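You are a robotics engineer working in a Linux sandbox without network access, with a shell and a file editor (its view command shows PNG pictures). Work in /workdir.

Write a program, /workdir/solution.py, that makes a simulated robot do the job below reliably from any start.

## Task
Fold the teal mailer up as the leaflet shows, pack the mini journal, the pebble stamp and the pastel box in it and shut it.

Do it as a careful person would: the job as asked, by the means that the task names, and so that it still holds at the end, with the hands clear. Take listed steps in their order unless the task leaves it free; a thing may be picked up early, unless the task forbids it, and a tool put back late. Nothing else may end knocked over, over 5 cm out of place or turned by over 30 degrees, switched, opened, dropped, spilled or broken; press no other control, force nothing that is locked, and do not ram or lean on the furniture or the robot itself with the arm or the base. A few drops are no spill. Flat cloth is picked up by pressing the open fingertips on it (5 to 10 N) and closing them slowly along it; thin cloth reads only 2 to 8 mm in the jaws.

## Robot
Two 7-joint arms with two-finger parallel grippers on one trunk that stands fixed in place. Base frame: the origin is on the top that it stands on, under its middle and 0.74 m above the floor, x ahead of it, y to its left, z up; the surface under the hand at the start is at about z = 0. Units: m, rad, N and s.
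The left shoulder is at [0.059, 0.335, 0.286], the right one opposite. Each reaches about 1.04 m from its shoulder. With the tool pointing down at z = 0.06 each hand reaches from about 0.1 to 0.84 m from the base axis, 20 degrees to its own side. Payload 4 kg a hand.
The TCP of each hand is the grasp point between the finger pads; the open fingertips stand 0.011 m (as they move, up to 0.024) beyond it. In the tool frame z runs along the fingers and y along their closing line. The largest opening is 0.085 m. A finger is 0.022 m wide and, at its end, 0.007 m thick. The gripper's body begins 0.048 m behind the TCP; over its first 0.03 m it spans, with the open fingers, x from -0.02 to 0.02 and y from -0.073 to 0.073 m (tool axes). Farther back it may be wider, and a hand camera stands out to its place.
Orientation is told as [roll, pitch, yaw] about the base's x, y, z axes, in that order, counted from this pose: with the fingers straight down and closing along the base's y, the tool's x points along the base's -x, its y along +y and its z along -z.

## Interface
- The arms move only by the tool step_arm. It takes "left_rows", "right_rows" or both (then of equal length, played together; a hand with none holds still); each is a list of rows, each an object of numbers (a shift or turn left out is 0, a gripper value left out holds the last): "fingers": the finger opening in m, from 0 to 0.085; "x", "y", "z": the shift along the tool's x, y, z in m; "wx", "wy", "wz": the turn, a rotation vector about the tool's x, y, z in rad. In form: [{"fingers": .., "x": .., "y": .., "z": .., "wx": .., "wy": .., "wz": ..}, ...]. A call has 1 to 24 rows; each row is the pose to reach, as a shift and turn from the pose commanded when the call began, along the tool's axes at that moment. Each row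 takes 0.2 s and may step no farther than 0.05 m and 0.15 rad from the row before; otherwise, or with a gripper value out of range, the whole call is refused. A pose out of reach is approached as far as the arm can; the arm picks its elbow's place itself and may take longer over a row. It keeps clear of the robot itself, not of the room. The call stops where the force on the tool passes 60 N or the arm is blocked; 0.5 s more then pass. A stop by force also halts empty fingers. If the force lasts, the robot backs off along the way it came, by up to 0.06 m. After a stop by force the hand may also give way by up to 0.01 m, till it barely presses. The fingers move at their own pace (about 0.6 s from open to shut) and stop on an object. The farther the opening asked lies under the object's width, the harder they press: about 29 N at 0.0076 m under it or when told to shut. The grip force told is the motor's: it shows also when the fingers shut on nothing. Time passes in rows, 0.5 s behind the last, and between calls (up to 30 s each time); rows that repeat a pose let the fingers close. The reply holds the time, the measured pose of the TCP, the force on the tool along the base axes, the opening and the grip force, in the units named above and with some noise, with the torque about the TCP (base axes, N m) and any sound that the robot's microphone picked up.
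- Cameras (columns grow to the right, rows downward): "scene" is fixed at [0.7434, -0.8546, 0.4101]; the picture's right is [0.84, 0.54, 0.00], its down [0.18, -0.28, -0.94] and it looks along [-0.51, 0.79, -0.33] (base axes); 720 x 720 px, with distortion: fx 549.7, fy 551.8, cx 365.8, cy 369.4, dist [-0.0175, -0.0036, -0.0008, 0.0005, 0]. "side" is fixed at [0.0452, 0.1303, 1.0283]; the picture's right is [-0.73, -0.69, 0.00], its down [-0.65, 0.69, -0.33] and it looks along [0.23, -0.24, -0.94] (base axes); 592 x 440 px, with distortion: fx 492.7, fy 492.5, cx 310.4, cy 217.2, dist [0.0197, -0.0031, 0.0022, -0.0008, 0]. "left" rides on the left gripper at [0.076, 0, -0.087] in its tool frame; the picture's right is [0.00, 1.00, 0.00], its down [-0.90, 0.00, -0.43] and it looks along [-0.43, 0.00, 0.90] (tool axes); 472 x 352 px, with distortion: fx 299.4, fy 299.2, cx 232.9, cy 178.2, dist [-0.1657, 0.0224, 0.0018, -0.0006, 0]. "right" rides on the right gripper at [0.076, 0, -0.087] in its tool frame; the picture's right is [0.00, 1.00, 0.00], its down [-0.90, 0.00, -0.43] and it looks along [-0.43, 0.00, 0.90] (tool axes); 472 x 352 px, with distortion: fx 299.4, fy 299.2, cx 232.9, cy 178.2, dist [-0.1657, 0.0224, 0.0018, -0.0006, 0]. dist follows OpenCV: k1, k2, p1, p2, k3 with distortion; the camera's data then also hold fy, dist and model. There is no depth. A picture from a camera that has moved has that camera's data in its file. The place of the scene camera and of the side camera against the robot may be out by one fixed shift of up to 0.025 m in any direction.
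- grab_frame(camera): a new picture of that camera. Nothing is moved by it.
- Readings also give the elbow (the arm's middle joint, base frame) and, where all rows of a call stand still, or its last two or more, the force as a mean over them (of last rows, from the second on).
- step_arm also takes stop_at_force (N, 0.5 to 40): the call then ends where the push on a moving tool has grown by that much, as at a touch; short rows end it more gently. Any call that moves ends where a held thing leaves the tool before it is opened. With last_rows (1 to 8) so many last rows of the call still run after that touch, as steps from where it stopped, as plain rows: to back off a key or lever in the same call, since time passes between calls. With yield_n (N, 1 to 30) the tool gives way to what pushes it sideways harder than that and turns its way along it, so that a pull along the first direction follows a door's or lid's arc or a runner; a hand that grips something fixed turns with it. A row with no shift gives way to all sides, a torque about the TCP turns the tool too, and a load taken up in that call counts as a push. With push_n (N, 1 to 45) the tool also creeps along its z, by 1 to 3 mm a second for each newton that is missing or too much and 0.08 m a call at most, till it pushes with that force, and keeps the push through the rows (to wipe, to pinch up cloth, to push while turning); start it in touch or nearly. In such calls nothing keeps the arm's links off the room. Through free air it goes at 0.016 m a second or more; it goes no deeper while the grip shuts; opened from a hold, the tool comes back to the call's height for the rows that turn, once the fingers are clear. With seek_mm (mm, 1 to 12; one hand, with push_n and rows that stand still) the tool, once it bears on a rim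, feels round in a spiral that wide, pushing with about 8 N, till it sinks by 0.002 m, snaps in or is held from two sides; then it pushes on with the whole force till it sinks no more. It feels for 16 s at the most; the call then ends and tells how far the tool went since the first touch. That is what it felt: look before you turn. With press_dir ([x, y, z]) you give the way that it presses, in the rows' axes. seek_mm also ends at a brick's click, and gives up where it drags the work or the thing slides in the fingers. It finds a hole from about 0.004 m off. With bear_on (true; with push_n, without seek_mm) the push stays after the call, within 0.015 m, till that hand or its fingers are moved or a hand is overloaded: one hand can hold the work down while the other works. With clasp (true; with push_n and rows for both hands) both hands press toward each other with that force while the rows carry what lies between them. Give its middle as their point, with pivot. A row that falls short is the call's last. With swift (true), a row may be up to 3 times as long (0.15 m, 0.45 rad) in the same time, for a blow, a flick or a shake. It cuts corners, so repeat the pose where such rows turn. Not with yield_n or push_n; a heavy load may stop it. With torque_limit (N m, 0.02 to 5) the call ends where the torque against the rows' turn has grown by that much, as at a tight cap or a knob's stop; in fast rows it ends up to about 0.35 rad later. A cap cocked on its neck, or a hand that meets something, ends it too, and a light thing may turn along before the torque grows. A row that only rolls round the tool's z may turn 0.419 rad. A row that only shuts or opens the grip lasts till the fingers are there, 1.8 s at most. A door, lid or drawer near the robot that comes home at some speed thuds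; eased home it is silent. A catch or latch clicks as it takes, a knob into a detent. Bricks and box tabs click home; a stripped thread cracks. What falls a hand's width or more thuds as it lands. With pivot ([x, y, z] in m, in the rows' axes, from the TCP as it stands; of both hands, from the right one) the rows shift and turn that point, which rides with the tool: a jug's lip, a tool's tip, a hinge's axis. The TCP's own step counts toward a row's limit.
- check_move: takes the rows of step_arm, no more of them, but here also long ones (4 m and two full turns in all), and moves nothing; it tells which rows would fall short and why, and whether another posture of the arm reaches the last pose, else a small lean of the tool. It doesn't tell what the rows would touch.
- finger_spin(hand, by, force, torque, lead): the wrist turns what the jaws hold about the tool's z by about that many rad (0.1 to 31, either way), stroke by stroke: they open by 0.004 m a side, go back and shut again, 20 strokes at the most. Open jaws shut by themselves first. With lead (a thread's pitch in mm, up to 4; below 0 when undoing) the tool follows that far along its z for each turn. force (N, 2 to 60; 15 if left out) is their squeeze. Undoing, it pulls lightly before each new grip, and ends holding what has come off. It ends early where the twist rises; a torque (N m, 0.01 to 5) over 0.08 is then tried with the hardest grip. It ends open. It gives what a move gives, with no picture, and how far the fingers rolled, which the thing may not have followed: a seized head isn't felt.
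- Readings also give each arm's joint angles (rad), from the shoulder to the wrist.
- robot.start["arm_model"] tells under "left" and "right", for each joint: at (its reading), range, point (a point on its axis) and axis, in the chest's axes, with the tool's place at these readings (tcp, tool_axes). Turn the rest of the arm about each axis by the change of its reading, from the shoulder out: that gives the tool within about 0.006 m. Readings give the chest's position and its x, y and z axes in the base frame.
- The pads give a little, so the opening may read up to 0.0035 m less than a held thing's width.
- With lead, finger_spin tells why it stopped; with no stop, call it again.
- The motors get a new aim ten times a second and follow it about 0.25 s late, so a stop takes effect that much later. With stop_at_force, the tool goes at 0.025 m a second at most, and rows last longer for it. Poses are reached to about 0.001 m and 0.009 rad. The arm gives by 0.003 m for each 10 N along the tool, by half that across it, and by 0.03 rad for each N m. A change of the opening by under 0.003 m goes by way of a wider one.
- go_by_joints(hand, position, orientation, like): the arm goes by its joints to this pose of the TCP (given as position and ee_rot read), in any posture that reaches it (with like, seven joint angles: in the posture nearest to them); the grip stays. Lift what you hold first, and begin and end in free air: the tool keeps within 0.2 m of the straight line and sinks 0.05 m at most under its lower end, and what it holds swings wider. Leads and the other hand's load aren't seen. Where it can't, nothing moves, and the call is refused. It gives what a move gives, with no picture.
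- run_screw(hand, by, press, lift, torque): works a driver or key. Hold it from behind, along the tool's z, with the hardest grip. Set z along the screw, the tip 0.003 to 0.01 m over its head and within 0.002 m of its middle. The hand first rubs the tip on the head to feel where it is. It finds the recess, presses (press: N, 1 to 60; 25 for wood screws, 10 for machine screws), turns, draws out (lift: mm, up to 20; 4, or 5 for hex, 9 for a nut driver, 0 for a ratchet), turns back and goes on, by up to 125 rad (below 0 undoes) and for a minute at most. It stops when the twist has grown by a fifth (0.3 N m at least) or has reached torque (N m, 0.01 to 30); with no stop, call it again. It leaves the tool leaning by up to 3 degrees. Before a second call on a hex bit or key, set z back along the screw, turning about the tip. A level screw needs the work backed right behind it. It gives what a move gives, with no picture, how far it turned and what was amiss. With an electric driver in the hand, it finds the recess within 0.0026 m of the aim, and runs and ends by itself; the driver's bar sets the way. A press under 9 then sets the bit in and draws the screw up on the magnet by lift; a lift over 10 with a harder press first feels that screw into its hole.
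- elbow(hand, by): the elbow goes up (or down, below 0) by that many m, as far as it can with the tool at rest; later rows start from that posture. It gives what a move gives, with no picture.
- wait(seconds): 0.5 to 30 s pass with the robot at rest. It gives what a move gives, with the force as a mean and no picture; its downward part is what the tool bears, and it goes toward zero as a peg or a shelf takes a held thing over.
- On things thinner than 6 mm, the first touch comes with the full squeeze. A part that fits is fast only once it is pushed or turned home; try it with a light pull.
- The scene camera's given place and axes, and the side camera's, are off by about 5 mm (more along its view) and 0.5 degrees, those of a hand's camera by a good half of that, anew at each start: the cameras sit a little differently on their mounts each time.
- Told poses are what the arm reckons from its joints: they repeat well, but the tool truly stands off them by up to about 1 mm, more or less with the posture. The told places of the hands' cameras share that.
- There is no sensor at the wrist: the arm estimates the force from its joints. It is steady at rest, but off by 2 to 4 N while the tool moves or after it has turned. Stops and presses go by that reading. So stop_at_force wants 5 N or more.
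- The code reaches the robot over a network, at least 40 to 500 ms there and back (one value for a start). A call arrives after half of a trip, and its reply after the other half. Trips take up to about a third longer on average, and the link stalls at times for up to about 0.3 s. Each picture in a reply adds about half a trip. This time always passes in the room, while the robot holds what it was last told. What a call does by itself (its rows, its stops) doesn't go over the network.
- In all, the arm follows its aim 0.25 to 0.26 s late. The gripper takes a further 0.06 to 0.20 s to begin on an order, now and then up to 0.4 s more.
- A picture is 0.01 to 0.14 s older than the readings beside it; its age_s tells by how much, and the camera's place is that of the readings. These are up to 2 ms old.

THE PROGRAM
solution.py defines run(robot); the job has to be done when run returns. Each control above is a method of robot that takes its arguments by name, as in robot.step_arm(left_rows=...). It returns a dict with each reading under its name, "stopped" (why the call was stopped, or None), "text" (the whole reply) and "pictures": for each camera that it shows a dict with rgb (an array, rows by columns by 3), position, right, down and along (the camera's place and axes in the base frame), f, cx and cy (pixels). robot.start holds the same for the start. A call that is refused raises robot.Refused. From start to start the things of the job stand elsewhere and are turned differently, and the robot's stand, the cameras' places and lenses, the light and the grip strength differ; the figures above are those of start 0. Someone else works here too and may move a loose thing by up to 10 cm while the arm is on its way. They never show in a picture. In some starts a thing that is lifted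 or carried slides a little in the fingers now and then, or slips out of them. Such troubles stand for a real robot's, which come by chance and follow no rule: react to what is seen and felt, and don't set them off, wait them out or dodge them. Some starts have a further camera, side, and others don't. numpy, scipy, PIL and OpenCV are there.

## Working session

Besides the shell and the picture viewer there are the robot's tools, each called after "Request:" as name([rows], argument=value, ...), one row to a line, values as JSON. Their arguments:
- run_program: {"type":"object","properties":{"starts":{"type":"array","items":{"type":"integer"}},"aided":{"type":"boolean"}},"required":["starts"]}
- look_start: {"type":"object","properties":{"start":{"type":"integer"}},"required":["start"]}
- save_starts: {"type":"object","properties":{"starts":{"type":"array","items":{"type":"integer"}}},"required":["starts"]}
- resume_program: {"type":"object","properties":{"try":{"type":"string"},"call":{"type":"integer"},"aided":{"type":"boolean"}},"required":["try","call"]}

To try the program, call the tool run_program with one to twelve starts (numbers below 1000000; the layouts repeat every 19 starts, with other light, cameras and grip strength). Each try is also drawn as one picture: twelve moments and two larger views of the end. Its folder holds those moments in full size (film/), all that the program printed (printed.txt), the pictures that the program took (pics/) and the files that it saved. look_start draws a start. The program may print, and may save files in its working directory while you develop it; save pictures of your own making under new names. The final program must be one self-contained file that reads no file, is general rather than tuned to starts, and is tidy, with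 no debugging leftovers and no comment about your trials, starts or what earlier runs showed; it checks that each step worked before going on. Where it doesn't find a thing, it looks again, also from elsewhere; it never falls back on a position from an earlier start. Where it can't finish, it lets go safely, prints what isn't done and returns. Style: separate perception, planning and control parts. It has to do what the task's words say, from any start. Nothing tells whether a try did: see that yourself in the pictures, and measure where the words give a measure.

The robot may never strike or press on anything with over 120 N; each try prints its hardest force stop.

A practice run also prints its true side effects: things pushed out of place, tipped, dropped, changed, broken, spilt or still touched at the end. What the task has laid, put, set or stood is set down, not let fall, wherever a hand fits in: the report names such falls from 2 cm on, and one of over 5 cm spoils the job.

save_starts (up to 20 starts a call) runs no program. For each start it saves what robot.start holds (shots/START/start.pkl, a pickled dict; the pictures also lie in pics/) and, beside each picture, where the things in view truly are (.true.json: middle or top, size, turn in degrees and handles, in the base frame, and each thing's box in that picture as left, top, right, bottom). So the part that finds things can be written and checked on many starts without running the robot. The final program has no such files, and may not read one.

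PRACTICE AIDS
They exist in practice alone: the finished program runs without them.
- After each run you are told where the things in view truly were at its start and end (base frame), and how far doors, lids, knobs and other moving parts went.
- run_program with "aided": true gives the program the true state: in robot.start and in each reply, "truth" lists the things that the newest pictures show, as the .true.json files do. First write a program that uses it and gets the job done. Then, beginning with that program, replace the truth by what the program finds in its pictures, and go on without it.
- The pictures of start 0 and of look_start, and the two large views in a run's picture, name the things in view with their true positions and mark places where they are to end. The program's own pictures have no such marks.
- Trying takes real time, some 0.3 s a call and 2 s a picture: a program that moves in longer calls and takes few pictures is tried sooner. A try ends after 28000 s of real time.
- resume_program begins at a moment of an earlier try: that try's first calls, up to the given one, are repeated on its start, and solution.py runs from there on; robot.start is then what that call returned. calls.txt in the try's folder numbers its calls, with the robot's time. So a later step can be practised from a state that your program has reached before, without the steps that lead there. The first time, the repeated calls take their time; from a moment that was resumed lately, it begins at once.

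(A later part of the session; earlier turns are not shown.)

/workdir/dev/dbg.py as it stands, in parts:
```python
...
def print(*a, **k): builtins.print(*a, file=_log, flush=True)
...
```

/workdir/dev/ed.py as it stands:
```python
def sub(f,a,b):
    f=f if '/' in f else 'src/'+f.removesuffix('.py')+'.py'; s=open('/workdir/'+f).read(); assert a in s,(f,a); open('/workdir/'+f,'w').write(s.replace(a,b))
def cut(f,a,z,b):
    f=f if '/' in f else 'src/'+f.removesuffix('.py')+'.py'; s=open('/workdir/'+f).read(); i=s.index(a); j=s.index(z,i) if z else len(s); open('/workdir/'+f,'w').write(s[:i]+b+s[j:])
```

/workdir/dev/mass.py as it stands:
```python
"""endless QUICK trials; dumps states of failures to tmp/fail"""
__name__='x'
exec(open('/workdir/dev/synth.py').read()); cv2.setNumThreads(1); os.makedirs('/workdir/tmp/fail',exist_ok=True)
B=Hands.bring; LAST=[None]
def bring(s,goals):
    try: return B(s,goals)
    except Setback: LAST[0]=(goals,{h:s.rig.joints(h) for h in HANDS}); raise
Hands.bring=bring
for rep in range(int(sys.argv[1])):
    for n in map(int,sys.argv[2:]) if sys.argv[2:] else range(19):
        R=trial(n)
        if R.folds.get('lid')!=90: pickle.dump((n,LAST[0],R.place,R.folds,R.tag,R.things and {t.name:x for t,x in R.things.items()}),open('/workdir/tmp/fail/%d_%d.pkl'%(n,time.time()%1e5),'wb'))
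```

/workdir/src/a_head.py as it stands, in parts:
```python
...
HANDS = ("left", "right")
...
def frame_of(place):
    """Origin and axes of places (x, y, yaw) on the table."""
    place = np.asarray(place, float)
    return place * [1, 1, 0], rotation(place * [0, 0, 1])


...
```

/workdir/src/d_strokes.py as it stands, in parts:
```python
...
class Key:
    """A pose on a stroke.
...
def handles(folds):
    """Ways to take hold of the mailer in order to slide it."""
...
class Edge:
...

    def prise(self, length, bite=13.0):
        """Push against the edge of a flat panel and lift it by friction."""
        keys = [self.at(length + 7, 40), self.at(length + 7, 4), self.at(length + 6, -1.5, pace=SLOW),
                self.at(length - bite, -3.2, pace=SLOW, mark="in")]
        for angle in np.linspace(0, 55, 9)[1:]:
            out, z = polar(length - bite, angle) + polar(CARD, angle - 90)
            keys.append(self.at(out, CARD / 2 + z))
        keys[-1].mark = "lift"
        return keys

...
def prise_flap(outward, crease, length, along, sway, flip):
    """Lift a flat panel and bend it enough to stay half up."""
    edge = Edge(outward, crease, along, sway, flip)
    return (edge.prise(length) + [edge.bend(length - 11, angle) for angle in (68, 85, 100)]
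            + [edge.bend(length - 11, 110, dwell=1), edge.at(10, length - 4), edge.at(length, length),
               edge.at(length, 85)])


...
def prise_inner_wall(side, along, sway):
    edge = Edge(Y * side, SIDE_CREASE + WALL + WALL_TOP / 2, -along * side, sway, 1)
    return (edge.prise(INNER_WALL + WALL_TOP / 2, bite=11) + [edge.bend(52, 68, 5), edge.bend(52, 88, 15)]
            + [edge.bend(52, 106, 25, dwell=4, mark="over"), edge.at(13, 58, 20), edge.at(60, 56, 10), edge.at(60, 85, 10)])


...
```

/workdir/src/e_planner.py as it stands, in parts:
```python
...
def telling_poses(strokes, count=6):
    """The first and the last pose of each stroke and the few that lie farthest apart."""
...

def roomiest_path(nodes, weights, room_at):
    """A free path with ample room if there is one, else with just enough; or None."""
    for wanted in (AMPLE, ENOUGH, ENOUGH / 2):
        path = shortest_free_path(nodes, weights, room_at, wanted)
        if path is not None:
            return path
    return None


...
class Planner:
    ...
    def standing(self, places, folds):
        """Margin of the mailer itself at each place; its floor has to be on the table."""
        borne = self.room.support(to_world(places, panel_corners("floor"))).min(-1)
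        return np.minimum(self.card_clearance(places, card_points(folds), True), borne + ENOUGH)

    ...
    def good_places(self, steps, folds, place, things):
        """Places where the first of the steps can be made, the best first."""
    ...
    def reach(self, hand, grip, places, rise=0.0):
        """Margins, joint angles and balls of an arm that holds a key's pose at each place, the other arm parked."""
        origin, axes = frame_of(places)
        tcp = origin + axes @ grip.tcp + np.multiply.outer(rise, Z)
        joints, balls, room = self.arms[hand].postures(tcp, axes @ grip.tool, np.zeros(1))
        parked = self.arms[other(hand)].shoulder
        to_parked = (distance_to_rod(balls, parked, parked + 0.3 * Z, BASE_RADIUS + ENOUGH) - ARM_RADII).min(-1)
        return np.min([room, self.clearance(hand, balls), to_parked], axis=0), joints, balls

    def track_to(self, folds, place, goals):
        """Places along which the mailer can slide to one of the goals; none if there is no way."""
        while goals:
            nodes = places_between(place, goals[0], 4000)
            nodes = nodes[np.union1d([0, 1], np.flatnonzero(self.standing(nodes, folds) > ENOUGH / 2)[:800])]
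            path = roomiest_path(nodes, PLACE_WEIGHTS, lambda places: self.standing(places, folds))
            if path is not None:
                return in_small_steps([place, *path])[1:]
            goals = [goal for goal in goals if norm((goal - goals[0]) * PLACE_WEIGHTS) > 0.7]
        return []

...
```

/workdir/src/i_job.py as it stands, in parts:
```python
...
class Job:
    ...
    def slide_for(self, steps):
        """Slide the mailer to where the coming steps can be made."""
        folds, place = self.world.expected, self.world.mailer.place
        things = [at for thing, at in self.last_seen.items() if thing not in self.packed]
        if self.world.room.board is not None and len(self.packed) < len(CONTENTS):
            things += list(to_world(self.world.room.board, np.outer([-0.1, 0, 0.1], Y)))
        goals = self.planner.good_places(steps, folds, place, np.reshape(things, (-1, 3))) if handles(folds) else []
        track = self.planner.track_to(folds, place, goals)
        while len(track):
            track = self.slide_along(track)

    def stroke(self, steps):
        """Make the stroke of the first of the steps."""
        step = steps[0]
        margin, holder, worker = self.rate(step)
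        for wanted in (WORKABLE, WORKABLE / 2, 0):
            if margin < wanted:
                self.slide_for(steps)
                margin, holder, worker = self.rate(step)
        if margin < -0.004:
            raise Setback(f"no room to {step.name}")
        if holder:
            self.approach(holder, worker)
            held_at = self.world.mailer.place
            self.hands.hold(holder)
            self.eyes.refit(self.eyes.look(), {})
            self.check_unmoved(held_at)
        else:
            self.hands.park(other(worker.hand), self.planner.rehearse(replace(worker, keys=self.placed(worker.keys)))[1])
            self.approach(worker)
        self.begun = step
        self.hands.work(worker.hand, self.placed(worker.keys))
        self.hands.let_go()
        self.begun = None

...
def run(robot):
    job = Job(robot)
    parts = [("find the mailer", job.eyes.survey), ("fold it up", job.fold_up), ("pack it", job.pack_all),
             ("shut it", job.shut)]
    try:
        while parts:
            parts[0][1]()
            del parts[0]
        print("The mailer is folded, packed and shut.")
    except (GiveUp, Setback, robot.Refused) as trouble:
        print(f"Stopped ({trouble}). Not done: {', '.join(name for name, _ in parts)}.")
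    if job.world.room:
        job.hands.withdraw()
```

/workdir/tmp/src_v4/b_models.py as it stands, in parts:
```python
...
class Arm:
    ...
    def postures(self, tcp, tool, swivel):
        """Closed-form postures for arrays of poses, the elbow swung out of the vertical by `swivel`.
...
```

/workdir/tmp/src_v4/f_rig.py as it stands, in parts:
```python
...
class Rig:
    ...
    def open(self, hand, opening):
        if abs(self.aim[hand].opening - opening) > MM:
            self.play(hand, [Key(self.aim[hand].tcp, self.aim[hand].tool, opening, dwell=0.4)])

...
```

```bash
cd /workdir && cat > tmp/e.py <<'E'
exec(open('/workdir/dev/ed.py').read())
sub('d_strokes','def prise(self, length, bite=13.0):','def prise(self, length, bite=11.0):')
sub('d_strokes',', bite=11) + [edge',') + [edge')
sub('e_planner','''        """Margins, joint angles and balls of an arm that holds a key's pose at each place, the other arm parked."""
        origin, axes = frame_of(places)
        tcp = origin + axes @ grip.tcp + np.multiply.outer(rise, Z)
        joints, balls, room = self.arms[hand].postures(tcp, axes @ grip.tool, np.zeros(1))
''','''        """Margins, joint angles and balls of an arm that holds a key's poses at each place, the other arm parked."""
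        origin, axes = frame_of(places)
        tcp = origin + np.einsum("pij,...j->...pi", axes, grip.tcp) + np.multiply.outer(rise, Z)
        joints, balls, room = self.arms[hand].postures(tcp, axes @ grip.tool[..., None, :, :], np.zeros(1))
''')
sub('e_planner','''        while goals:
''','''        grips = Key(*telling_poses(handles(folds), 2))

        def room_at(places):
            to_hold = np.max([self.reach(hand, grips, places)[0].min(1) for hand in HANDS], axis=(0, 1))
            return np.minimum(self.standing(places, folds), to_hold - 0.003)

        while goals:
''')
sub('e_planner','lambda places: self.standing(places, folds))','room_at)')
E
python3 tmp/e.py; rm tmp/fail/*; export OMP_NUM_THREADS=1 OPENBLAS_NUM_THREADS=1; (QUICK=1 timeout 570 python3 dev/mass.py 6 1 > tmp/o1.txt 2>&1 &  QUICK=1 timeout 570 python3 dev/mass.py 6 1 > tmp/o2.txt 2>&1; wait); cat tmp/o1.txt tmp/o2.txt | sed 's/survey [0-9]*s .0. 0. 0..//; s/The mailer is folded, packed and shut./OK/; s/([-0-9]* L[0-9]*)//g; s/Attempt . failed: //g'
```

```text
1 ..[0.13 20][0.12 17].[0.15 5]..[0.34 -57]..[0.25 46].[0.06 5].........[0.20 -62]...[0.20 72]..PPP.<OK> sim 1446s cpu 70s {}
1 ..[0.12 15]..[0.13 -21].[0.00 0][0.42 -3]..[0.35 62].......[0.05 -58].....[0.17 -40].[0.21 93]..PPP.<OK> sim 1462s cpu 84s {}
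1 ..[0.13 22][0.08 -5].[0.20 24]..[0.35 -56]..[0.31 60]...........[0.09 40]....PPP[0.02 8].<OK> sim 1399s cpu 53s {'stand': (1, 'pack/row/1312')}
1 ..[0.12 12]..[0.13 -16].[0.39 -16]..[0.31 68]...........[0.04 3].[0.04 36]...PPP[0.04 14].<OK> sim 1398s cpu 81s {}
1 ..[0.14 21][0.02 -5].[0.20 24]..[0.00 0][0.00 0][0.34 -54]..[0.32 74].......[0.02 -67].....[0.16 -38].[0.28 -1].[0.12 0].PPP.<OK> sim 1517s cpu 165s {}
1 ..[0.13 16]..[0.15 -18].[0.39 -10]..[0.32 64].......[0.07 -63].....[0.07 93]...PPP[0.03 7].<OK> sim 1412s cpu 89s {'stand': (1, 'pack/row/1327')}
1 ..[0.12 18]..[0.15 19].[0.39 -47]..[0.30 48]..........[0.21 -72]...[0.20 92]..PPP.<OK> sim 1419s cpu 88s {}
1 ..[0.14 23][0.06 30].[0.29 -3]..[0.35 -57]..[0.36 64].......[0.04 -56].....[0.23 -39].[0.19 81]..PPP.<OK> sim 1511s cpu 83s {}
1 ..[0.13 18][0.00 0]..[0.15 25].[0.41 -53]..[0.32 59]...........[0.03 -3].[0.05 42]...PPP[0.02 2].<OK> sim 1456s cpu 78s {'arms': (4, 'raise the back wall/row/151')}
1 ..[0.09 42].[0.16 0]..[0.41 -53]..[0.38 48]..........[0.22 -66]...[0.21 71]..PPP.<OK> sim 1377s cpu 66s {}
1 ..[0.51 -63].....[0.00 0][0.36 93].[0.10 15]...........[0.07 43]...PPP[0.02 6].<OK> sim 1337s cpu 78s {}
1 ..[0.13 16][0.01 0].[0.20 27]..[0.35 -56]..[0.33 56]............[0.09 42]...PPP[0.04 6].<OK> sim 1384s cpu 69s {}
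```

```bash
cd /workdir && cat > tmp/e.py <<'E'
exec(open('/workdir/dev/ed.py').read())
sub('i_job','''        goals = self.planner.good_places(steps, folds, place, np.reshape(things, (-1, 3))) if handles(folds) else []
''','''        goals = self.planner.good_places(steps, folds, place, np.reshape(things, (-1, 3)))
''')
sub('i_job','''            if margin < wanted:
''','''            if margin < wanted and handles(self.world.expected):
''')
E
python3 tmp/e.py; export OMP_NUM_THREADS=1 OPENBLAS_NUM_THREADS=1; (QUICK=1 timeout 570 python3 dev/mass.py 1 2 4 7 9 > tmp/o1.txt 2>&1 &  QUICK=1 timeout 570 python3 dev/mass.py 1 10 16 18 13 > tmp/o2.txt 2>&1; wait); cat tmp/o1.txt tmp/o2.txt | sed 's/survey [0-9]*s .0. 0. 0..//; s/The mailer is folded, packed and shut./OK/; s/([-0-9]* L[0-9]*)//g; s/Attempt . failed: //g'; dev/mk dev/rec.py; python3 -c "print([760+19*i+l for i,l in enumerate([1,3,7,9,13,16,12,6,0,5,8,11])])"
```

```text
2 .[0.13 -42].......[0.13 -146]..............PPP.<OK> sim 1183s cpu 34s {}
4 .[0.09 20]....[0.12 77].....[0.26 64]............PPP.<OK> sim 1273s cpu 43s {}
7 ..[0.14 45]...[0.09 44].....[0.14 30].........[0.05 -10]...PPP.<OK> sim 1190s cpu 34s {}
9 ..[0.15 -31]......[0.06 82]...........[0.09 55]...PP<no way to bring the pebble stamp into the mailer>P.<OK> sim 1201s cpu 35s {}
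10 .[0.12 -38].......[0.13 -127]...........[0.10 -25]...PPP.<OK> sim 1239s cpu 35s {}
16 ....[0.02 91]......[0.27 72]............PPP.<OK> sim 1233s cpu 30s {}
18 .[0.06 57]....[0.09 109].....[0.20 -90].........[0.03 71]...PPP.<OK> sim 1259s cpu 48s {}
13 ...[0.10 16]...................PPP.<OK> sim 1155s cpu 27s {}
[761, 782, 805, 826, 849, 871, 886, 899, 912, 936, 958, 980]
```

Request:
run_program(starts=[761,782,805,826,849,871,886,899,912,936,958,980], aided=true)

```text
start 761: the program ran to its end; ended at 1058 s after 437 calls; force stops 0; side effects: none; picture: runs/034_start761/film.png
truly, at the start (base frame, m): teal mailer middle [0.144, -0.129, 0.002], turned 83.0 degrees; mini journal middle [0.404, 0.225, 0.015], turned -11.0 degrees; teal mailer inside top [0.14, -0.129, 0.003], turned 83.0 degrees; pebble stamp middle [0.378, 0.123, 0.016], turned -20.0 degrees; pastel box middle [0.348, 0.029, 0.015], turned -12.0 degrees; narrow walnut board middle [0.379, 0.133, 0.003], turned -15.0 degrees; teal mailer front wall middle [0.232, -0.14, 0.002], turned to 0.0 degrees (shut 90.0, open 0.0); teal mailer left front ear middle [0.216, -0.259, 0.002], turned to -0.0 degrees (shut 90.0, open 0.0); teal mailer right front ear middle [0.245, -0.021, 0.002], turned to -0.0 degrees (shut 90.0, open 0.0); teal mailer right inner wall middle [0.168, 0.068, 0.002], turned to 0.0 degrees (shut 90.0, open 0.0); teal mailer right wall top middle [0.164, 0.034, 0.002], turned to 0.0 degrees (shut 90.0, open 0.0); teal mailer right outer wall middle [0.16, 0.0, 0.002], turned to -0.0 degrees (shut 90.0, open 0.0); teal mailer left outer wall middle [0.129, -0.259, 0.002], turned to -0.0 degrees (shut 90.0, open 0.0)
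truly, at the end (base frame, m): teal mailer middle [-0.086, -0.159, 0.002], turned 164.0 degrees; mini journal middle [0.404, 0.225, 0.015], turned -11.0 degrees; teal mailer inside top [-0.087, -0.163, 0.003], turned 164.0 degrees; pebble stamp middle [0.378, 0.123, 0.016], turned -20.0 degrees; pastel box middle [0.348, 0.029, 0.015], turned -12.0 degrees; narrow walnut board middle [0.379, 0.133, 0.003], turned -15.0 degrees
truly, parts that move: teal mailer front wall turns from 90 (shut) to 0 (open) degrees: 0 at the start, 0 to 160.3 on the way, 90.1 at the end; teal mailer left front ear turns from 90 (shut) to 0 (open) degrees: -0 at the start, -70.9 to -0 on the way, -39.7 at the end; teal mailer right front ear turns from 90 (shut) to 0 (open) degrees: -0 at the start, -70.9 to 0.2 on the way, -39.6 at the end; teal mailer right inner wall turns from 90 (shut) to 0 (open) degrees: 0 at the start, 0 to 0 on the way, 0 at the end; teal mailer right wall top turns from 90 (shut) to 0 (open) degrees: 0 at the start, 0 to 1.6 on the way, 1.3 at the end; teal mailer right outer wall turns from 90 (shut) to 0 (open) degrees: -0 at the start, -0.2 to 1.2 on the way, 0 at the end; teal mailer left outer wall turns from 90 (shut) to 0 (open) degrees: -0 at the start, -0 to 0.5 on the way, 0.2 at the end; teal mailer right back ear turns from 90 (shut) to 0 (open) degrees: 0 at the start, -76 to 0.6 on the way, -42.9 at the end

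start 782: the program ran to its end; ended at 1531 s after 890 calls; force stops 0; side effects: none; picture: runs/034_start782/film.png
truly, at the start (base frame, m): teal mailer middle [0.339, 0.326, 0.002], turned 92.0 degrees; mini journal middle [0.165, 0.582, 0.015], turned 159.0 degrees; teal mailer inside top [0.335, 0.326, 0.003], turned 92.0 degrees; pebble stamp middle [0.208, 0.679, 0.016], turned 150.0 degrees; pastel box middle [0.252, 0.767, 0.015], turned 158.0 degrees; teal mailer left inner wall middle [0.346, 0.127, 0.002], turned to 0.0 degrees (shut 90.0, open 0.0); teal mailer left wall top middle [0.345, 0.162, 0.002], turned to 0.0 degrees (shut 90.0, open 0.0); teal mailer left outer wall middle [0.343, 0.197, 0.002], turned to -0.0 degrees (shut 90.0, open 0.0); narrow walnut board middle [0.205, 0.669, 0.003], turned 155.0 degrees; teal mailer left front ear middle [0.43, 0.21, 0.002], turned to -0.0 degrees (shut 90.0, open 0.0); teal mailer left back ear middle [0.256, 0.204, 0.002], turned to 0.0 degrees (shut 90.0, open 0.0); teal mailer left lid wing middle [0.168, 0.21, 0.002], turned to 0.0 degrees (shut 90.0, open 0.0); teal mailer right lid wing middle [0.16, 0.431, 0.002], turned to 0.0 degrees (shut 90.0, open 0.0); teal mailer front wall middle [0.427, 0.329, 0.002], turned to 0.0 degrees (shut 90.0, open 0.0); teal mailer right back ear middle [0.248, 0.443, 0.002], turned to 0.0 degrees (shut 90.0, open 0.0)
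truly, at the end (base frame, m): teal mailer middle [0.348, 0.283, 0.002], turned 99.0 degrees; teal mailer lid middle [0.348, 0.283, 0.062], turned to 91.2 degrees (shut 90.0, open 0.0); teal mailer right wall top middle [0.334, 0.377, 0.064], turned to 92.3 degrees (shut 90.0, open 0.0); teal mailer front wall middle [0.407, 0.292, 0.033], turned to 84.7 degrees (shut 90.0, open 0.0); teal mailer tuck flap middle [0.402, 0.291, 0.032], turned to 88.3 degrees (shut 90.0, open 0.0); teal mailer left wall top middle [0.362, 0.189, 0.064], turned to 92.2 degrees (shut 90.0, open 0.0); teal mailer right lid wing middle [0.335, 0.367, 0.039], turned to 93.5 degrees (shut 90.0, open 0.0); teal mailer right front ear middle [0.368, 0.382, 0.034], turned to 89.5 degrees (shut 90.0, open 0.0); teal mailer right inner wall middle [0.335, 0.373, 0.033], turned to 87.1 degrees (shut 90.0, open 0.0); teal mailer right outer wall middle [0.334, 0.38, 0.033], turned to 89.6 degrees (shut 90.0, open 0.0); teal mailer back wall middle [0.293, 0.275, 0.033], turned to 91.2 degrees (shut 90.0, open 0.0); teal mailer left front ear middle [0.396, 0.194, 0.034], turned to 89.5 degrees (shut 90.0, open 0.0); teal mailer left inner wall middle [0.362, 0.193, 0.033], turned to 87.2 degrees (shut 90.0, open 0.0); teal mailer left outer wall middle [0.363, 0.186, 0.033], turned to 89.6 degrees (shut 90.0, open 0.0)
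truly, parts that move: teal mailer left inner wall turns from 90 (shut) to 0 (open) degrees: 0 at the start, -0.1 to 109.4 on the way, 87.2 at the end; teal mailer left wall top turns from 90 (shut) to 0 (open) degrees: 0 at the start, -1.6 to 99.4 on the way, 92.2 at the end; teal mailer left outer wall turns from 90 (shut) to 0 (open) degrees: -0 at the start, -0.1 to 90.5 on the way, 89.6 at the end; teal mailer left front ear turns from 90 (shut) to 0 (open) degrees: -0 at the start, -57 to 152.4 on the way, 89.5 at the end; teal mailer left back ear turns from 90 (shut) to 0 (open) degrees: 0 at the start, -75.6 to 153 on the way, 89.5 at the end; teal mailer left lid wing turns from 90 (shut) to 0 (open) degrees: 0 at the start, 0 to 154.4 on the way, 91.4 at the end; teal mailer right lid wing turns from 90 (shut) to 0 (open) degrees: 0 at the start, 0 to 161.7 on the way, 93.5 at the end; teal mailer front wall turns from 90 (shut) to 0 (open) degrees: 0 at the start, 0 to 156.3 on the way, 84.7 at the end

start 805: the program ran to its end; ended at 1703 s after 913 calls; force stops 0; side effects: none; picture: runs/034_start805/film.png
truly, at the start (base frame, m): teal mailer middle [0.256, -0.434, 0.002], turned -27.0 degrees; mini journal middle [0.58, -0.495, 0.015], turned 102.0 degrees; teal mailer inside top [0.257, -0.431, 0.003], turned -27.0 degrees; pebble stamp middle [0.685, -0.478, 0.016], turned 93.0 degrees; pastel box middle [0.782, -0.468, 0.015], turned 101.0 degrees; leaflet middle [0.57, -0.063, 0.133], turned -54.0 degrees; teal mailer tuck flap middle [0.373, -0.206, 0.002], turned to -0.0 degrees (shut 90.0, open 0.0); teal mailer right wall top middle [0.402, -0.51, 0.002], turned to 0.0 degrees (shut 90.0, open 0.0);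 teal mailer right outer wall middle [0.371, -0.494, 0.002], turned to -0.0 degrees (shut 90.0, open 0.0); teal mailer right inner wall middle [0.433, -0.526, 0.002], turned to 0.0 degrees (shut 90.0, open 0.0); teal mailer right back ear middle [0.402, -0.412, 0.002], turned to 0.0 degrees (shut 90.0, open 0.0); teal mailer right front ear middle [0.323, -0.566, 0.002], turned to -0.0 degrees (shut 90.0, open 0.0); teal mailer left lid wing middle [0.238, -0.229, 0.002], turned to 0.0 degrees (shut 90.0, open 0.0); teal mailer lid middle [0.335, -0.279, 0.002], turned to -0.0 degrees (shut 90.0, open 0.0); teal mailer right lid wing middle [0.434, -0.33, 0.002], turned to 0.0 degrees (shut 90.0, open 0.0); teal mailer back wall middle [0.296, -0.356, 0.002], turned to -0.0 degrees (shut 90.0, open 0.0)
truly, at the end (base frame, m): teal mailer middle [0.368, -0.27, 0.002], turned 81.0 degrees; teal mailer left wall top middle [0.354, -0.364, 0.064], turned to 92.1 degrees (shut 90.0, open 0.0); teal mailer lid middle [0.368, -0.27, 0.062], turned to 91.2 degrees (shut 90.0, open 0.0); teal mailer left front ear middle [0.387, -0.369, 0.033], turned to 89.5 degrees (shut 90.0, open 0.0); teal mailer front wall middle [0.426, -0.279, 0.033], turned to 86.0 degrees (shut 90.0, open 0.0); teal mailer tuck flap middle [0.422, -0.278, 0.032], turned to 88.3 degrees (shut 90.0, open 0.0); teal mailer left inner wall middle [0.355, -0.36, 0.033], turned to 87.2 degrees (shut 90.0, open 0.0); teal mailer left outer wall middle [0.354, -0.367, 0.033], turned to 89.6 degrees (shut 90.0, open 0.0); teal mailer right wall top middle [0.383, -0.176, 0.064], turned to 92.4 degrees (shut 90.0, open 0.0); teal mailer back wall middle [0.313, -0.262, 0.033], turned to 91.2 degrees (shut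 90.0, open 0.0); teal mailer right lid wing middle [0.38, -0.185, 0.039], turned to 93.6 degrees (shut 90.0, open 0.0); teal mailer right front ear middle [0.416, -0.181, 0.033], turned to 89.5 degrees (shut 90.0, open 0.0); teal mailer right inner wall middle [0.382, -0.179, 0.033], turned to 87.0 degrees (shut 90.0, open 0.0); teal mailer right outer wall middle [0.383, -0.172, 0.033], turned to 89.6 degrees (shut 90.0, open 0.0); leaflet middle [0.57, -0.063, 0.133], turned -54.0 degrees
truly, parts that move: teal mailer tuck flap turns from 90 (shut) to 0 (open) degrees: -0 at the start, -9.5 to 105.8 on the way, 88.3 at the end; teal mailer right wall top turns from 90 (shut) to 0 (open) degrees: 0 at the start, -2.4 to 98.3 on the way, 92.4 at the end; teal mailer right outer wall turns from 90 (shut) to 0 (open) degrees: -0 at the start, -0.2 to 90.7 on the way, 89.6 at the end; teal mailer right inner wall turns from 90 (shut) to 0 (open) degrees: 0 at the start, -0.3 to 109.9 on the way, 87 at the end; teal mailer right back ear turns from 90 (shut) to 0 (open) degrees: 0 at the start, -75 to 154.1 on the way, 89.5 at the end; teal mailer right front ear turns from 90 (shut) to 0 (open) degrees: -0 at the start, -75.6 to 152.3 on the way, 89.5 at the end; teal mailer left lid wing turns from 90 (shut) to 0 (open) degrees: 0 at the start, 0 to 156.7 on the way, 93.1 at the end; teal mailer lid turns from 90 (shut) to 0 (open) degrees: -0 at the start, -70.1 to 91.2 on the way, 91.2 at the end

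start 826: the program ran to its end; ended at 1559 s after 874 calls; force stops 0; side effects: none; picture: runs/034_start826/film.png
truly, at the start (base frame, m): teal mailer middle [0.238, 0.247, 0.002], turned 109.0 degrees; mini journal middle [0.28, 0.578, 0.015], turned -160.0 degrees; teal mailer inside top [0.234, 0.246, 0.003], turned 109.0 degrees; pebble stamp middle [0.249, 0.679, 0.016], turned -169.0 degrees; pastel box middle [0.226, 0.775, 0.015], turned -161.0 degrees; teal mailer left inner wall middle [0.304, 0.059, 0.002], turned to 0.0 degrees (shut 90.0, open 0.0); teal mailer left wall top middle [0.292, 0.092, 0.002], turned to 0.0 degrees (shut 90.0, open 0.0); teal mailer left front ear middle [0.359, 0.163, 0.002], turned to -0.0 degrees (shut 90.0, open 0.0); teal mailer left outer wall middle [0.281, 0.125, 0.002], turned to -0.0 degrees (shut 90.0, open 0.0); teal mailer left back ear middle [0.196, 0.106, 0.002], turned to 0.0 degrees (shut 90.0, open 0.0); narrow walnut board middle [0.254, 0.67, 0.003], turned -164.0 degrees; teal mailer front wall middle [0.321, 0.276, 0.002], turned to 0.0 degrees (shut 90.0, open 0.0); teal mailer left lid wing middle [0.109, 0.086, 0.002], turned to 0.0 degrees (shut 90.0, open 0.0); teal mailer back wall middle [0.155, 0.218, 0.002], turned to -0.0 degrees (shut 90.0, open 0.0); teal mailer lid middle [0.073, 0.19, 0.002], turned to -0.0 degrees (shut 90.0, open 0.0); teal mailer right front ear middle [0.28, 0.389, 0.002], turned to -0.0 degrees (shut 90.0, open 0.0)
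truly, at the end (base frame, m): teal mailer middle [0.329, 0.222, 0.002], turned -106.0 degrees; teal mailer left wall top middle [0.355, 0.313, 0.064], turned to 93.4 degrees (shut 90.0, open 0.0); teal mailer lid middle [0.33, 0.222, 0.062], turned to 91.2 degrees (shut 90.0, open 0.0); teal mailer left lid wing middle [0.354, 0.304, 0.039], turned to 92.0 degrees (shut 90.0, open 0.0); teal mailer left outer wall middle [0.356, 0.317, 0.033], turned to 89.6 degrees (shut 90.0, open 0.0); teal mailer left inner wall middle [0.354, 0.31, 0.033], turned to 86.0 degrees (shut 90.0, open 0.0); teal mailer back wall middle [0.383, 0.207, 0.033], turned to 91.2 degrees (shut 90.0, open 0.0); teal mailer front wall middle [0.274, 0.237, 0.033], turned to 88.9 degrees (shut 90.0, open 0.0); teal mailer right wall top middle [0.303, 0.13, 0.064], turned to 91.9 degrees (shut 90.0, open 0.0); teal mailer right lid wing middle [0.307, 0.139, 0.039], turned to 92.1 degrees (shut 90.0, open 0.0); teal mailer right inner wall middle [0.304, 0.134, 0.033], turned to 87.4 degrees (shut 90.0, open 0.0); teal mailer right outer wall middle [0.302, 0.127, 0.033], turned to 89.6 degrees (shut 90.0, open 0.0)
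truly, parts that move: teal mailer left inner wall turns from 90 (shut) to 0 (open) degrees: 0 at the start, -0.1 to 110 on the way, 86 at the end; teal mailer left wall top turns from 90 (shut) to 0 (open) degrees: 0 at the start, -2.9 to 98.9 on the way, 93.4 at the end; teal mailer left front ear turns from 90 (shut) to 0 (open) degrees: -0 at the start, -69 to 150.7 on the way, 89.5 at the end; teal mailer left outer wall turns from 90 (shut) to 0 (open) degrees: -0 at the start, -0.1 to 90.4 on the way, 89.6 at the end; teal mailer left back ear turns from 90 (shut) to 0 (open) degrees: 0 at the start, -76.3 to 151.4 on the way, 89.5 at the end; teal mailer front wall turns from 90 (shut) to 0 (open) degrees: 0 at the start, 0 to 159.8 on the way, 88.9 at the end; teal mailer left lid wing turns from 90 (shut) to 0 (open) degrees: 0 at the start, -0.2 to 155.1 on the way, 92 at the end; teal mailer back wall turns from 90 (shut) to 0 (open) degrees: -0 at the start, -0.1 to 160.4 on the way, 91.2 at the end

start 849: the program ran to its end; ended at 935 s after 388 calls; force stops 3, the hardest at 70 N; side effects: none; picture: runs/034_start849/film.png
truly, at the start (base frame, m): teal mailer middle [0.272, -0.194, 0.002], turned 63.0 degrees; mini journal middle [0.021, 0.157, 0.015], turned 108.0 degrees; teal mailer inside top [0.269, -0.192, 0.003], turned 63.0 degrees; pebble stamp middle [0.124, 0.185, 0.016], turned 99.0 degrees; pastel box middle [0.22, 0.206, 0.015], turned 107.0 degrees; teal mailer front wall middle [0.351, -0.233, 0.002], turned to 0.0 degrees (shut 90.0, open 0.0); teal mailer right front ear middle [0.404, -0.126, 0.002], turned to -0.0 degrees (shut 90.0, open 0.0); teal mailer right inner wall middle [0.362,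 -0.016, 0.002], turned to 0.0 degrees (shut 90.0, open 0.0); teal mailer left front ear middle [0.295, -0.34, 0.002], turned to -0.0 degrees (shut 90.0, open 0.0); teal mailer right outer wall middle [0.331, -0.078, 0.002], turned to -0.0 degrees (shut 90.0, open 0.0); teal mailer right wall top middle [0.347, -0.047, 0.002], turned to 0.0 degrees (shut 90.0, open 0.0); teal mailer left outer wall middle [0.214, -0.31, 0.002], turned to -0.0 degrees (shut 90.0, open 0.0); narrow walnut board middle [0.114, 0.181, 0.003], turned 104.0 degrees; teal mailer right back ear middle [0.249, -0.048, 0.002], turned to 0.0 degrees (shut 90.0, open 0.0); teal mailer left wall top middle [0.198, -0.341, 0.002], turned to 0.0 degrees (shut 90.0, open 0.0); teal mailer back wall middle [0.194, -0.154, 0.002], turned to -0.0 degrees (shut 90.0, open 0.0)
truly, at the end (base frame, m): teal mailer middle [0.355, -0.264, 0.002], turned 67.0 degrees; mini journal middle [0.021, 0.157, 0.015], turned 108.0 degrees; teal mailer inside top [0.351, -0.262, 0.003], turned 67.0 degrees; pebble stamp middle [0.124, 0.185, 0.016], turned 99.0 degrees; pastel box middle [0.22, 0.206, 0.015], turned 107.0 degrees; teal mailer tuck flap middle [0.303, -0.242, 0.146], turned to -57.9 degrees (shut 90.0, open 0.0); teal mailer lid middle [0.282, -0.233, 0.076], turned to 97.8 degrees (shut 90.0, open 0.0); teal mailer left lid wing middle [0.231, -0.327, 0.084], turned to -35.7 degrees (shut 90.0, open 0.0); teal mailer front wall middle [0.424, -0.293, 0.027], turned to 53.9 degrees (shut 90.0, open 0.0); teal mailer left front ear middle [0.377, -0.403, 0.026], turned to -0.0 degrees (shut 90.0, open 0.0); teal mailer right lid wing middle [0.314, -0.131, 0.085], turned to -35.7 degrees (shut 90.0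, open 0.0); teal mailer right front ear middle [0.47, -0.182, 0.026], turned to 0.0 degrees (shut 90.0, open 0.0); teal mailer left outer wall middle [0.304, -0.383, 0.002], turned to 0.5 degrees (shut 90.0, open 0.0); teal mailer back wall middle [0.277, -0.231, 0.017], turned to 29.0 degrees (shut 90.0, open 0.0); teal mailer left wall top middle [0.291, -0.416, 0.002], turned to -0.2 degrees (shut 90.0, open 0.0); teal mailer left back ear middle [0.232, -0.342, 0.016], turned to 0.1 degrees (shut 90.0, open 0.0)
truly, parts that move: teal mailer front wall turns from 90 (shut) to 0 (open) degrees: 0 at the start, 0 to 89.3 on the way, 53.9 at the end; teal mailer right front ear turns from 90 (shut) to 0 (open) degrees: -0 at the start, -0 to -0 on the way, 0 at the end; teal mailer right inner wall turns from 90 (shut) to 0 (open) degrees: 0 at the start, -0.3 to 0 on the way, -0.3 at the end; teal mailer left front ear turns from 90 (shut) to 0 (open) degrees: -0 at the start, -0 to -0 on the way, -0 at the end; teal mailer right outer wall turns from 90 (shut) to 0 (open) degrees: -0 at the start, -0 to 0.6 on the way, 0.4 at the end; teal mailer right wall top turns from 90 (shut) to 0 (open) degrees: 0 at the start, -0.4 to 0 on the way, -0.4 at the end; teal mailer left outer wall turns from 90 (shut) to 0 (open) degrees: -0 at the start, -0 to 0.8 on the way, 0.5 at the end; teal mailer right back ear turns from 90 (shut) to 0 (open) degrees: 0 at the start, 0 to 0.2 on the way, 0.2 at the end

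start 871: the program ran to its end; ended at 1896 s after 902 calls; force stops 0; side effects: none; picture: runs/034_start871/film.png
truly, at the start (base frame, m): teal mailer middle [0.269, -0.389, 0.002], turned -31.0 degrees; mini journal middle [0.65, -0.439, 0.015], turned -7.0 degrees; teal mailer inside top [0.271, -0.386, 0.003], turned -31.0 degrees; pebble stamp middle [0.632, -0.543, 0.016], turned -16.0 degrees; pastel box middle [0.61, -0.639, 0.015], turned -8.0 degrees; teal mailer right inner wall middle [0.44, -0.491, 0.002], turned to 0.0 degrees (shut 90.0, open 0.0); teal mailer right wall top middle [0.411, -0.473, 0.002], turned to 0.0 degrees (shut 90.0, open 0.0); teal mailer tuck flap middle [0.401, -0.168, 0.002], turned to -0.0 degrees (shut 90.0, open 0.0); teal mailer right outer wall middle [0.381, -0.456, 0.002], turned to -0.0 degrees (shut 90.0, open 0.0); teal mailer right front ear middle [0.328, -0.525, 0.002], turned to -0.0 degrees (shut 90.0, open 0.0); teal mailer right back ear middle [0.417, -0.376, 0.002], turned to 0.0 degrees (shut 90.0, open 0.0); teal mailer left lid wing middle [0.264, -0.182, 0.002], turned to 0.0 degrees (shut 90.0, open 0.0); teal mailer lid middle [0.359, -0.239, 0.002], turned to -0.0 degrees (shut 90.0, open 0.0); leaflet middle [0.663, -0.104, 0.133], turned -39.0 degrees; narrow walnut board middle [0.632, -0.533, 0.003], turned -11.0 degrees; teal mailer right lid wing middle [0.454, -0.295, 0.002], turned to 0.0 degrees (shut 90.0, open 0.0)
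truly, at the end (base frame, m): teal mailer middle [0.323, -0.239, 0.002], turned -72.0 degrees; teal mailer right wall top middle [0.352, -0.33, 0.064], turned to 93.5 degrees (shut 90.0, open 0.0); teal mailer lid middle [0.323, -0.239, 0.062], turned to 91.2 degrees (shut 90.0, open 0.0); teal mailer right lid wing middle [0.35, -0.32, 0.039], turned to 92.6 degrees (shut 90.0, open 0.0); teal mailer right outer wall middle [0.353, -0.333, 0.033], turned to 89.6 degrees (shut 90.0, open 0.0); teal mailer right inner wall middle [0.351, -0.326, 0.033], turned to 85.9 degrees (shut 90.0, open 0.0); teal mailer right front ear middle [0.321, -0.339, 0.032], turned to 89.5 degrees (shut 90.0, open 0.0); teal mailer back wall middle [0.376, -0.222, 0.033], turned to 91.2 degrees (shut 90.0, open 0.0); teal mailer tuck flap middle [0.271, -0.255, 0.032], turned to 88.4 degrees (shut 90.0, open 0.0); teal mailer front wall middle [0.268, -0.256, 0.033], turned to 89.0 degrees (shut 90.0, open 0.0); teal mailer left wall top middle [0.294, -0.148, 0.064], turned to 91.4 degrees (shut 90.0, open 0.0); teal mailer left lid wing middle [0.297, -0.156, 0.039], turned to 91.1 degrees (shut 90.0, open 0.0); teal mailer left inner wall middle [0.295, -0.152, 0.033], turned to 87.9 degrees (shut 90.0, open 0.0); teal mailer left outer wall middle [0.293, -0.145, 0.033], turned to 89.6 degrees (shut 90.0, open 0.0); teal mailer left front ear middle [0.263, -0.158, 0.032], turned to 89.5 degrees (shut 90.0, open 0.0); leaflet middle [0.663, -0.104, 0.133], turned -39.0 degrees
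truly, parts that move: teal mailer right inner wall turns from 90 (shut) to 0 (open) degrees: 0 at the start, 0 to 109.1 on the way, 85.9 at the end; teal mailer right wall top turns from 90 (shut) to 0 (open) degrees: 0 at the start, 0 to 99.2 on the way, 93.5 at the end; teal mailer tuck flap turns from 90 (shut) to 0 (open) degrees: -0 at the start, -8.1 to 104.2 on the way, 88.4 at the end; teal mailer right outer wall turns from 90 (shut) to 0 (open) degrees: -0 at the start, -0.1 to 90.7 on the way, 89.6 at the end; teal mailer right front ear turns from 90 (shut) to 0 (open) degrees: -0 at the start, -73.2 to 156.7 on the way, 89.5 at the end; teal mailer right back ear turns from 90 (shut) to 0 (open) degrees: 0 at the start, -74.1 to 153.5 on the way, 89.5 at the end; teal mailer left lid wing turns from 90 (shut) to 0 (open) degrees: 0 at the start, 0 to 153.5 on the way, 91.1 at the end; teal mailer lid turns from 90 (shut) to 0 (open) degrees: -0 at the start, -68.7 to 91.2 on the way, 91.2 at the end

start 886: the program ran to its end; ended at 1080 s after 518 calls; force stops 1, the hardest at 72 N; side effects: none; picture: runs/034_start886/film.png
truly, at the start (base frame, m): teal mailer middle [0.383, 0.375, 0.002], turned 61.0 degrees; mini journal middle [0.372, 0.629, 0.015], turned -116.0 degrees; teal mailer inside top [0.38, 0.377, 0.003], turned 61.0 degrees; pebble stamp middle [0.279, 0.68, 0.016], turned -125.0 degrees; pastel box middle [0.197, 0.733, 0.015], turned -117.0 degrees; narrow walnut board middle [0.289, 0.677, 0.003], turned -120.0 degrees; teal mailer left inner wall middle [0.287, 0.201, 0.002], turned to 0.0 degrees (shut 90.0, open 0.0); teal mailer left front ear middle [0.401, 0.229, 0.002], turned to -0.0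 degrees (shut 90.0, open 0.0); teal mailer left wall top middle [0.304, 0.231, 0.002], turned to 0.0 degrees (shut 90.0, open 0.0); teal mailer right lid wing middle [0.283, 0.556, 0.002], turned to 0.0 degrees (shut 90.0, open 0.0); teal mailer left outer wall middle [0.32, 0.261, 0.002], turned to -0.0 degrees (shut 90.0, open 0.0); teal mailer tuck flap middle [0.158, 0.499, 0.002], turned to -0.0 degrees (shut 90.0, open 0.0); teal mailer right back ear middle [0.365, 0.522, 0.002], turned to 0.0 degrees (shut 90.0, open 0.0); teal mailer left back ear middle [0.249, 0.312, 0.002], turned to 0.0 degrees (shut 90.0, open 0.0); teal mailer front wall middle [0.46, 0.333, 0.002], turned to 0.0 degrees (shut 90.0, open 0.0); teal mailer lid middle [0.23, 0.459, 0.002], turned to -0.0 degrees (shut 90.0, open 0.0)
truly, at the end (base frame, m): teal mailer middle [0.383, 0.242, 0.002], turned 97.0 degrees; mini journal middle [0.372, 0.629, 0.015], turned -116.0 degrees; teal mailer inside top [0.379, 0.242, 0.003], turned 97.0 degrees; pebble stamp middle [0.279, 0.68, 0.016], turned -125.0 degrees; pastel box middle [0.197, 0.733, 0.015], turned -117.0 degrees; teal mailer tuck flap middle [0.326, 0.235, 0.145], turned to -52.6 degrees (shut 90.0, open 0.0); teal mailer right lid wing middle [0.277, 0.334, 0.083], turned to -40.2 degrees (shut 90.0, open 0.0); teal mailer lid middle [0.303, 0.232, 0.074], turned to 99.3 degrees (shut 90.0, open 0.0); teal mailer right front ear middle [0.442, 0.371, 0.025], turned to -0.0 degrees (shut 90.0, open 0.0); teal mailer front wall middle [0.458, 0.252, 0.026], turned to 51.5 degrees (shut 90.0, open 0.0); teal mailer left lid wing middle [0.304, 0.126, 0.083], turned to -40.2 degrees (shut 90.0, open 0.0); teal mailer right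 outer wall middle [0.366, 0.371, 0.002], turned to 0.4 degrees (shut 90.0, open 0.0); teal mailer right back ear middle [0.285, 0.35, 0.015], turned to 0.2 degrees (shut 90.0, open 0.0); teal mailer right wall top middle [0.362, 0.406, 0.002], turned to -0.3 degrees (shut 90.0, open 0.0); teal mailer back wall middle [0.299, 0.231, 0.016], turned to 26.3 degrees (shut 90.0, open 0.0); teal mailer right inner wall middle [0.357, 0.44, 0.002], turned to -0.2 degrees (shut 90.0, open 0.0)
truly, parts that move: teal mailer left inner wall turns from 90 (shut) to 0 (open) degrees: 0 at the start, -0.2 to 0 on the way, -0.2 at the end; teal mailer left front ear turns from 90 (shut) to 0 (open) degrees: -0 at the start, -0 to -0 on the way, 0 at the end; teal mailer left wall top turns from 90 (shut) to 0 (open) degrees: 0 at the start, -0.3 to 0 on the way, -0.3 at the end; teal mailer right lid wing turns from 90 (shut) to 0 (open) degrees: 0 at the start, -71.4 to 0.7 on the way, -40.2 at the end; teal mailer left outer wall turns from 90 (shut) to 0 (open) degrees: -0 at the start, -0 to 1.9 on the way, 0.4 at the end; teal mailer tuck flap turns from 90 (shut) to 0 (open) degrees: -0 at the start, -95.2 to 50 on the way, -52.6 at the end; teal mailer right back ear turns from 90 (shut) to 0 (open) degrees: 0 at the start, 0 to 0.2 on the way, 0.2 at the end; teal mailer left back ear turns from 90 (shut) to 0 (open) degrees: 0 at the start, 0 to 0.1 on the way, 0.1 at the end

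start 899: the program ran to its end; ended at 1658 s after 916 calls; force stops 0; side effects: none; picture: runs/034_start899/film.png
truly, at the start (base frame, m): teal mailer middle [0.212, -0.277, 0.002], turned -27.0 degrees; mini journal middle [0.529, -0.32, 0.015], turned -8.0 degrees; teal mailer inside top [0.214, -0.273, 0.003], turned -27.0 degrees; pebble stamp middle [0.508, -0.424, 0.016], turned -17.0 degrees; pastel box middle [0.484, -0.519, 0.015], turned -9.0 degrees; leaflet middle [0.461, 0.083, 0.133], turned -46.0 degrees; narrow walnut board middle [0.509, -0.414, 0.003], turned -12.0 degrees; teal mailer right inner wall middle [0.389, -0.368, 0.002], turned to 0.0 degrees (shut 90.0, open 0.0); teal mailer right wall top middle [0.359, -0.353, 0.002], turned to 0.0 degrees (shut 90.0, open 0.0); teal mailer right lid wing middle [0.391, -0.172, 0.002], turned to 0.0 degrees (shut 90.0, open 0.0); teal mailer tuck flap middle [0.33, -0.048, 0.002], turned to -0.0 degrees (shut 90.0, open 0.0); teal mailer right front ear middle [0.279, -0.409, 0.002], turned to -0.0 degrees (shut 90.0, open 0.0); teal mailer right outer wall middle [0.328, -0.337, 0.002], turned to -0.0 degrees (shut 90.0, open 0.0); teal mailer lid middle [0.292, -0.122, 0.002], turned to -0.0 degrees (shut 90.0, open 0.0); teal mailer right back ear middle [0.359, -0.255, 0.002], turned to 0.0 degrees (shut 90.0, open 0.0); teal mailer back wall middle [0.253, -0.199, 0.002], turned to -0.0 degrees (shut 90.0, open 0.0)
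truly, at the end (base frame, m): teal mailer middle [0.364, -0.287, 0.002], turned 75.0 degrees; mini journal middle [0.372, -0.231, 0.012], turned -98.0 degrees; teal mailer inside top [0.36, -0.286, 0.003], turned 75.0 degrees; pebble stamp middle [0.359, -0.296, 0.013], turned 75.0 degrees; teal mailer lid middle [0.362, -0.287, 0.075], turned to 77.8 degrees (shut 90.0, open 0.0); leaflet middle [0.461, 0.083, 0.133], turned -46.0 degrees; teal mailer tuck flap middle [0.415, -0.301, 0.057], turned to 99.7 degrees (shut 90.0, open 0.0); teal mailer left wall top middle [0.339, -0.379, 0.064], turned to 91.4 degrees (shut 90.0, open 0.0); teal mailer left lid wing middle [0.344, -0.371, 0.052], turned to 92.6 degrees (shut 90.0, open 0.0); teal mailer right wall top middle [0.389, -0.195, 0.064], turned to 92.4 degrees (shut 90.0, open 0.0); teal mailer front wall middle [0.418, -0.302, 0.033], turned to 89.7 degrees (shut 90.0, open 0.0); teal mailer right lid wing middle [0.39, -0.205, 0.052], turned to 91.8 degrees (shut 90.0, open 0.0); teal mailer left inner wall middle [0.34, -0.375, 0.033], turned to 88.0 degrees (shut 90.0, open 0.0); teal mailer left outer wall middle [0.338, -0.382, 0.033], turned to 89.6 degrees (shut 90.0, open 0.0); teal mailer back wall middle [0.31, -0.273, 0.033], turned to 91.2 degrees (shut 90.0, open 0.0); teal mailer right front ear middle [0.419, -0.204, 0.032], turned to 89.5 degrees (shut 90.0, open 0.0)
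truly, parts that move: teal mailer right inner wall turns from 90 (shut) to 0 (open) degrees: 0 at the start, -0.2 to 109.7 on the way, 86.9 at the end; teal mailer right wall top turns from 90 (shut) to 0 (open) degrees: 0 at the start, -1.3 to 98.7 on the way, 92.4 at the end; teal mailer right lid wing turns from 90 (shut) to 0 (open) degrees: 0 at the start, -1.3 to 155.5 on the way, 91.8 at the end; teal mailer tuck flap turns from 90 (shut) to 0 (open) degrees: -0 at the start, -10.3 to 105.6 on the way, 99.7 at the end; teal mailer right front ear turns from 90 (shut) to 0 (open) degrees: -0 at the start, -71.5 to 153.1 on the way, 89.5 at the end; teal mailer right outer wall turns from 90 (shut) to 0 (open) degrees: -0 at the start, -0.2 to 90.6 on the way, 89.6 at the end; teal mailer lid turns from 90 (shut) to 0 (open) degrees: -0 at the start, -69.4 to 78.2 on the way, 77.8 at the end; teal mailer right back ear turns from 90 (shut) to 0 (open) degrees: 0 at the start, -75.6 to 152.5 on the way, 89.5 at the end

start 912: the program ran to its end; ended at 1726 s after 857 calls; force stops 0; side effects: none; picture: runs/034_start912/film.png
truly, at the start (base frame, m): teal mailer middle [0.308, -0.208, 0.002], turned 67.0 degrees; mini journal middle [0.22, 0.233, 0.015], turned 69.0 degrees; teal mailer inside top [0.304, -0.207, 0.003], turned 67.0 degrees; pebble stamp middle [0.317, 0.19, 0.016], turned 60.0 degrees; pastel box middle [0.404, 0.144, 0.015], turned 68.0 degrees; teal mailer right front ear middle [0.434, -0.131, 0.002], turned to -0.0 degrees (shut 90.0, open 0.0); teal mailer front wall middle [0.389, -0.242, 0.002], turned to 0.0 degrees (shut 90.0, open 0.0); teal mailer right outer wall middle [0.358, -0.088, 0.002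], turned to -0.0 degrees (shut 90.0, open 0.0); narrow walnut board middle [0.307, 0.192, 0.003], turned 65.0 degrees; teal mailer right wall top middle [0.372, -0.056, 0.002], turned to 0.0 degrees (shut 90.0, open 0.0); teal mailer right inner wall middle [0.385, -0.025, 0.002], turned to 0.0 degrees (shut 90.0, open 0.0); teal mailer right back ear middle [0.274, -0.064, 0.002], turned to 0.0 degrees (shut 90.0, open 0.0); teal mailer left front ear middle [0.342, -0.352, 0.002], turned to -0.0 degrees (shut 90.0, open 0.0); teal mailer back wall middle [0.227, -0.174, 0.002], turned to -0.0 degrees (shut 90.0, open 0.0); teal mailer left outer wall middle [0.258, -0.328, 0.002], turned to -0.0 degrees (shut 90.0, open 0.0); teal mailer left wall top middle [0.245, -0.361, 0.002], turned to 0.0 degrees (shut 90.0, open 0.0)
truly, at the end (base frame, m): teal mailer middle [0.374, -0.243, 0.002], turned 82.0 degrees; teal mailer left wall top middle [0.361, -0.337, 0.064], turned to 92.0 degrees (shut 90.0, open 0.0); teal mailer lid middle [0.374, -0.243, 0.062], turned to 91.2 degrees (shut 90.0, open 0.0); teal mailer left lid wing middle [0.361, -0.328, 0.039], turned to 93.6 degrees (shut 90.0, open 0.0); teal mailer left front ear middle [0.393, -0.342, 0.033], turned to 89.5 degrees (shut 90.0, open 0.0); teal mailer left inner wall middle [0.361, -0.333, 0.033], turned to 87.3 degrees (shut 90.0, open 0.0); teal mailer left outer wall middle [0.36, -0.341, 0.033], turned to 89.6 degrees (shut 90.0, open 0.0); teal mailer front wall middle [0.432, -0.251, 0.033], turned to 87.1 degrees (shut 90.0, open 0.0); teal mailer tuck flap middle [0.428, -0.251, 0.032], turned to 88.3 degrees (shut 90.0, open 0.0); teal mailer right wall top middle [0.388, -0.149, 0.064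], turned to 93.0 degrees (shut 90.0, open 0.0); teal mailer back wall middle [0.319, -0.235, 0.033], turned to 91.2 degrees (shut 90.0, open 0.0); teal mailer right lid wing middle [0.386, -0.159, 0.039], turned to 94.4 degrees (shut 90.0, open 0.0); teal mailer right front ear middle [0.421, -0.154, 0.033], turned to 89.5 degrees (shut 90.0, open 0.0); teal mailer right inner wall middle [0.388, -0.153, 0.033], turned to 86.4 degrees (shut 90.0, open 0.0); teal mailer right outer wall middle [0.389, -0.145, 0.033], turned to 89.6 degrees (shut 90.0, open 0.0); narrow walnut board middle [0.307, 0.192, 0.003], turned 65.0 degrees
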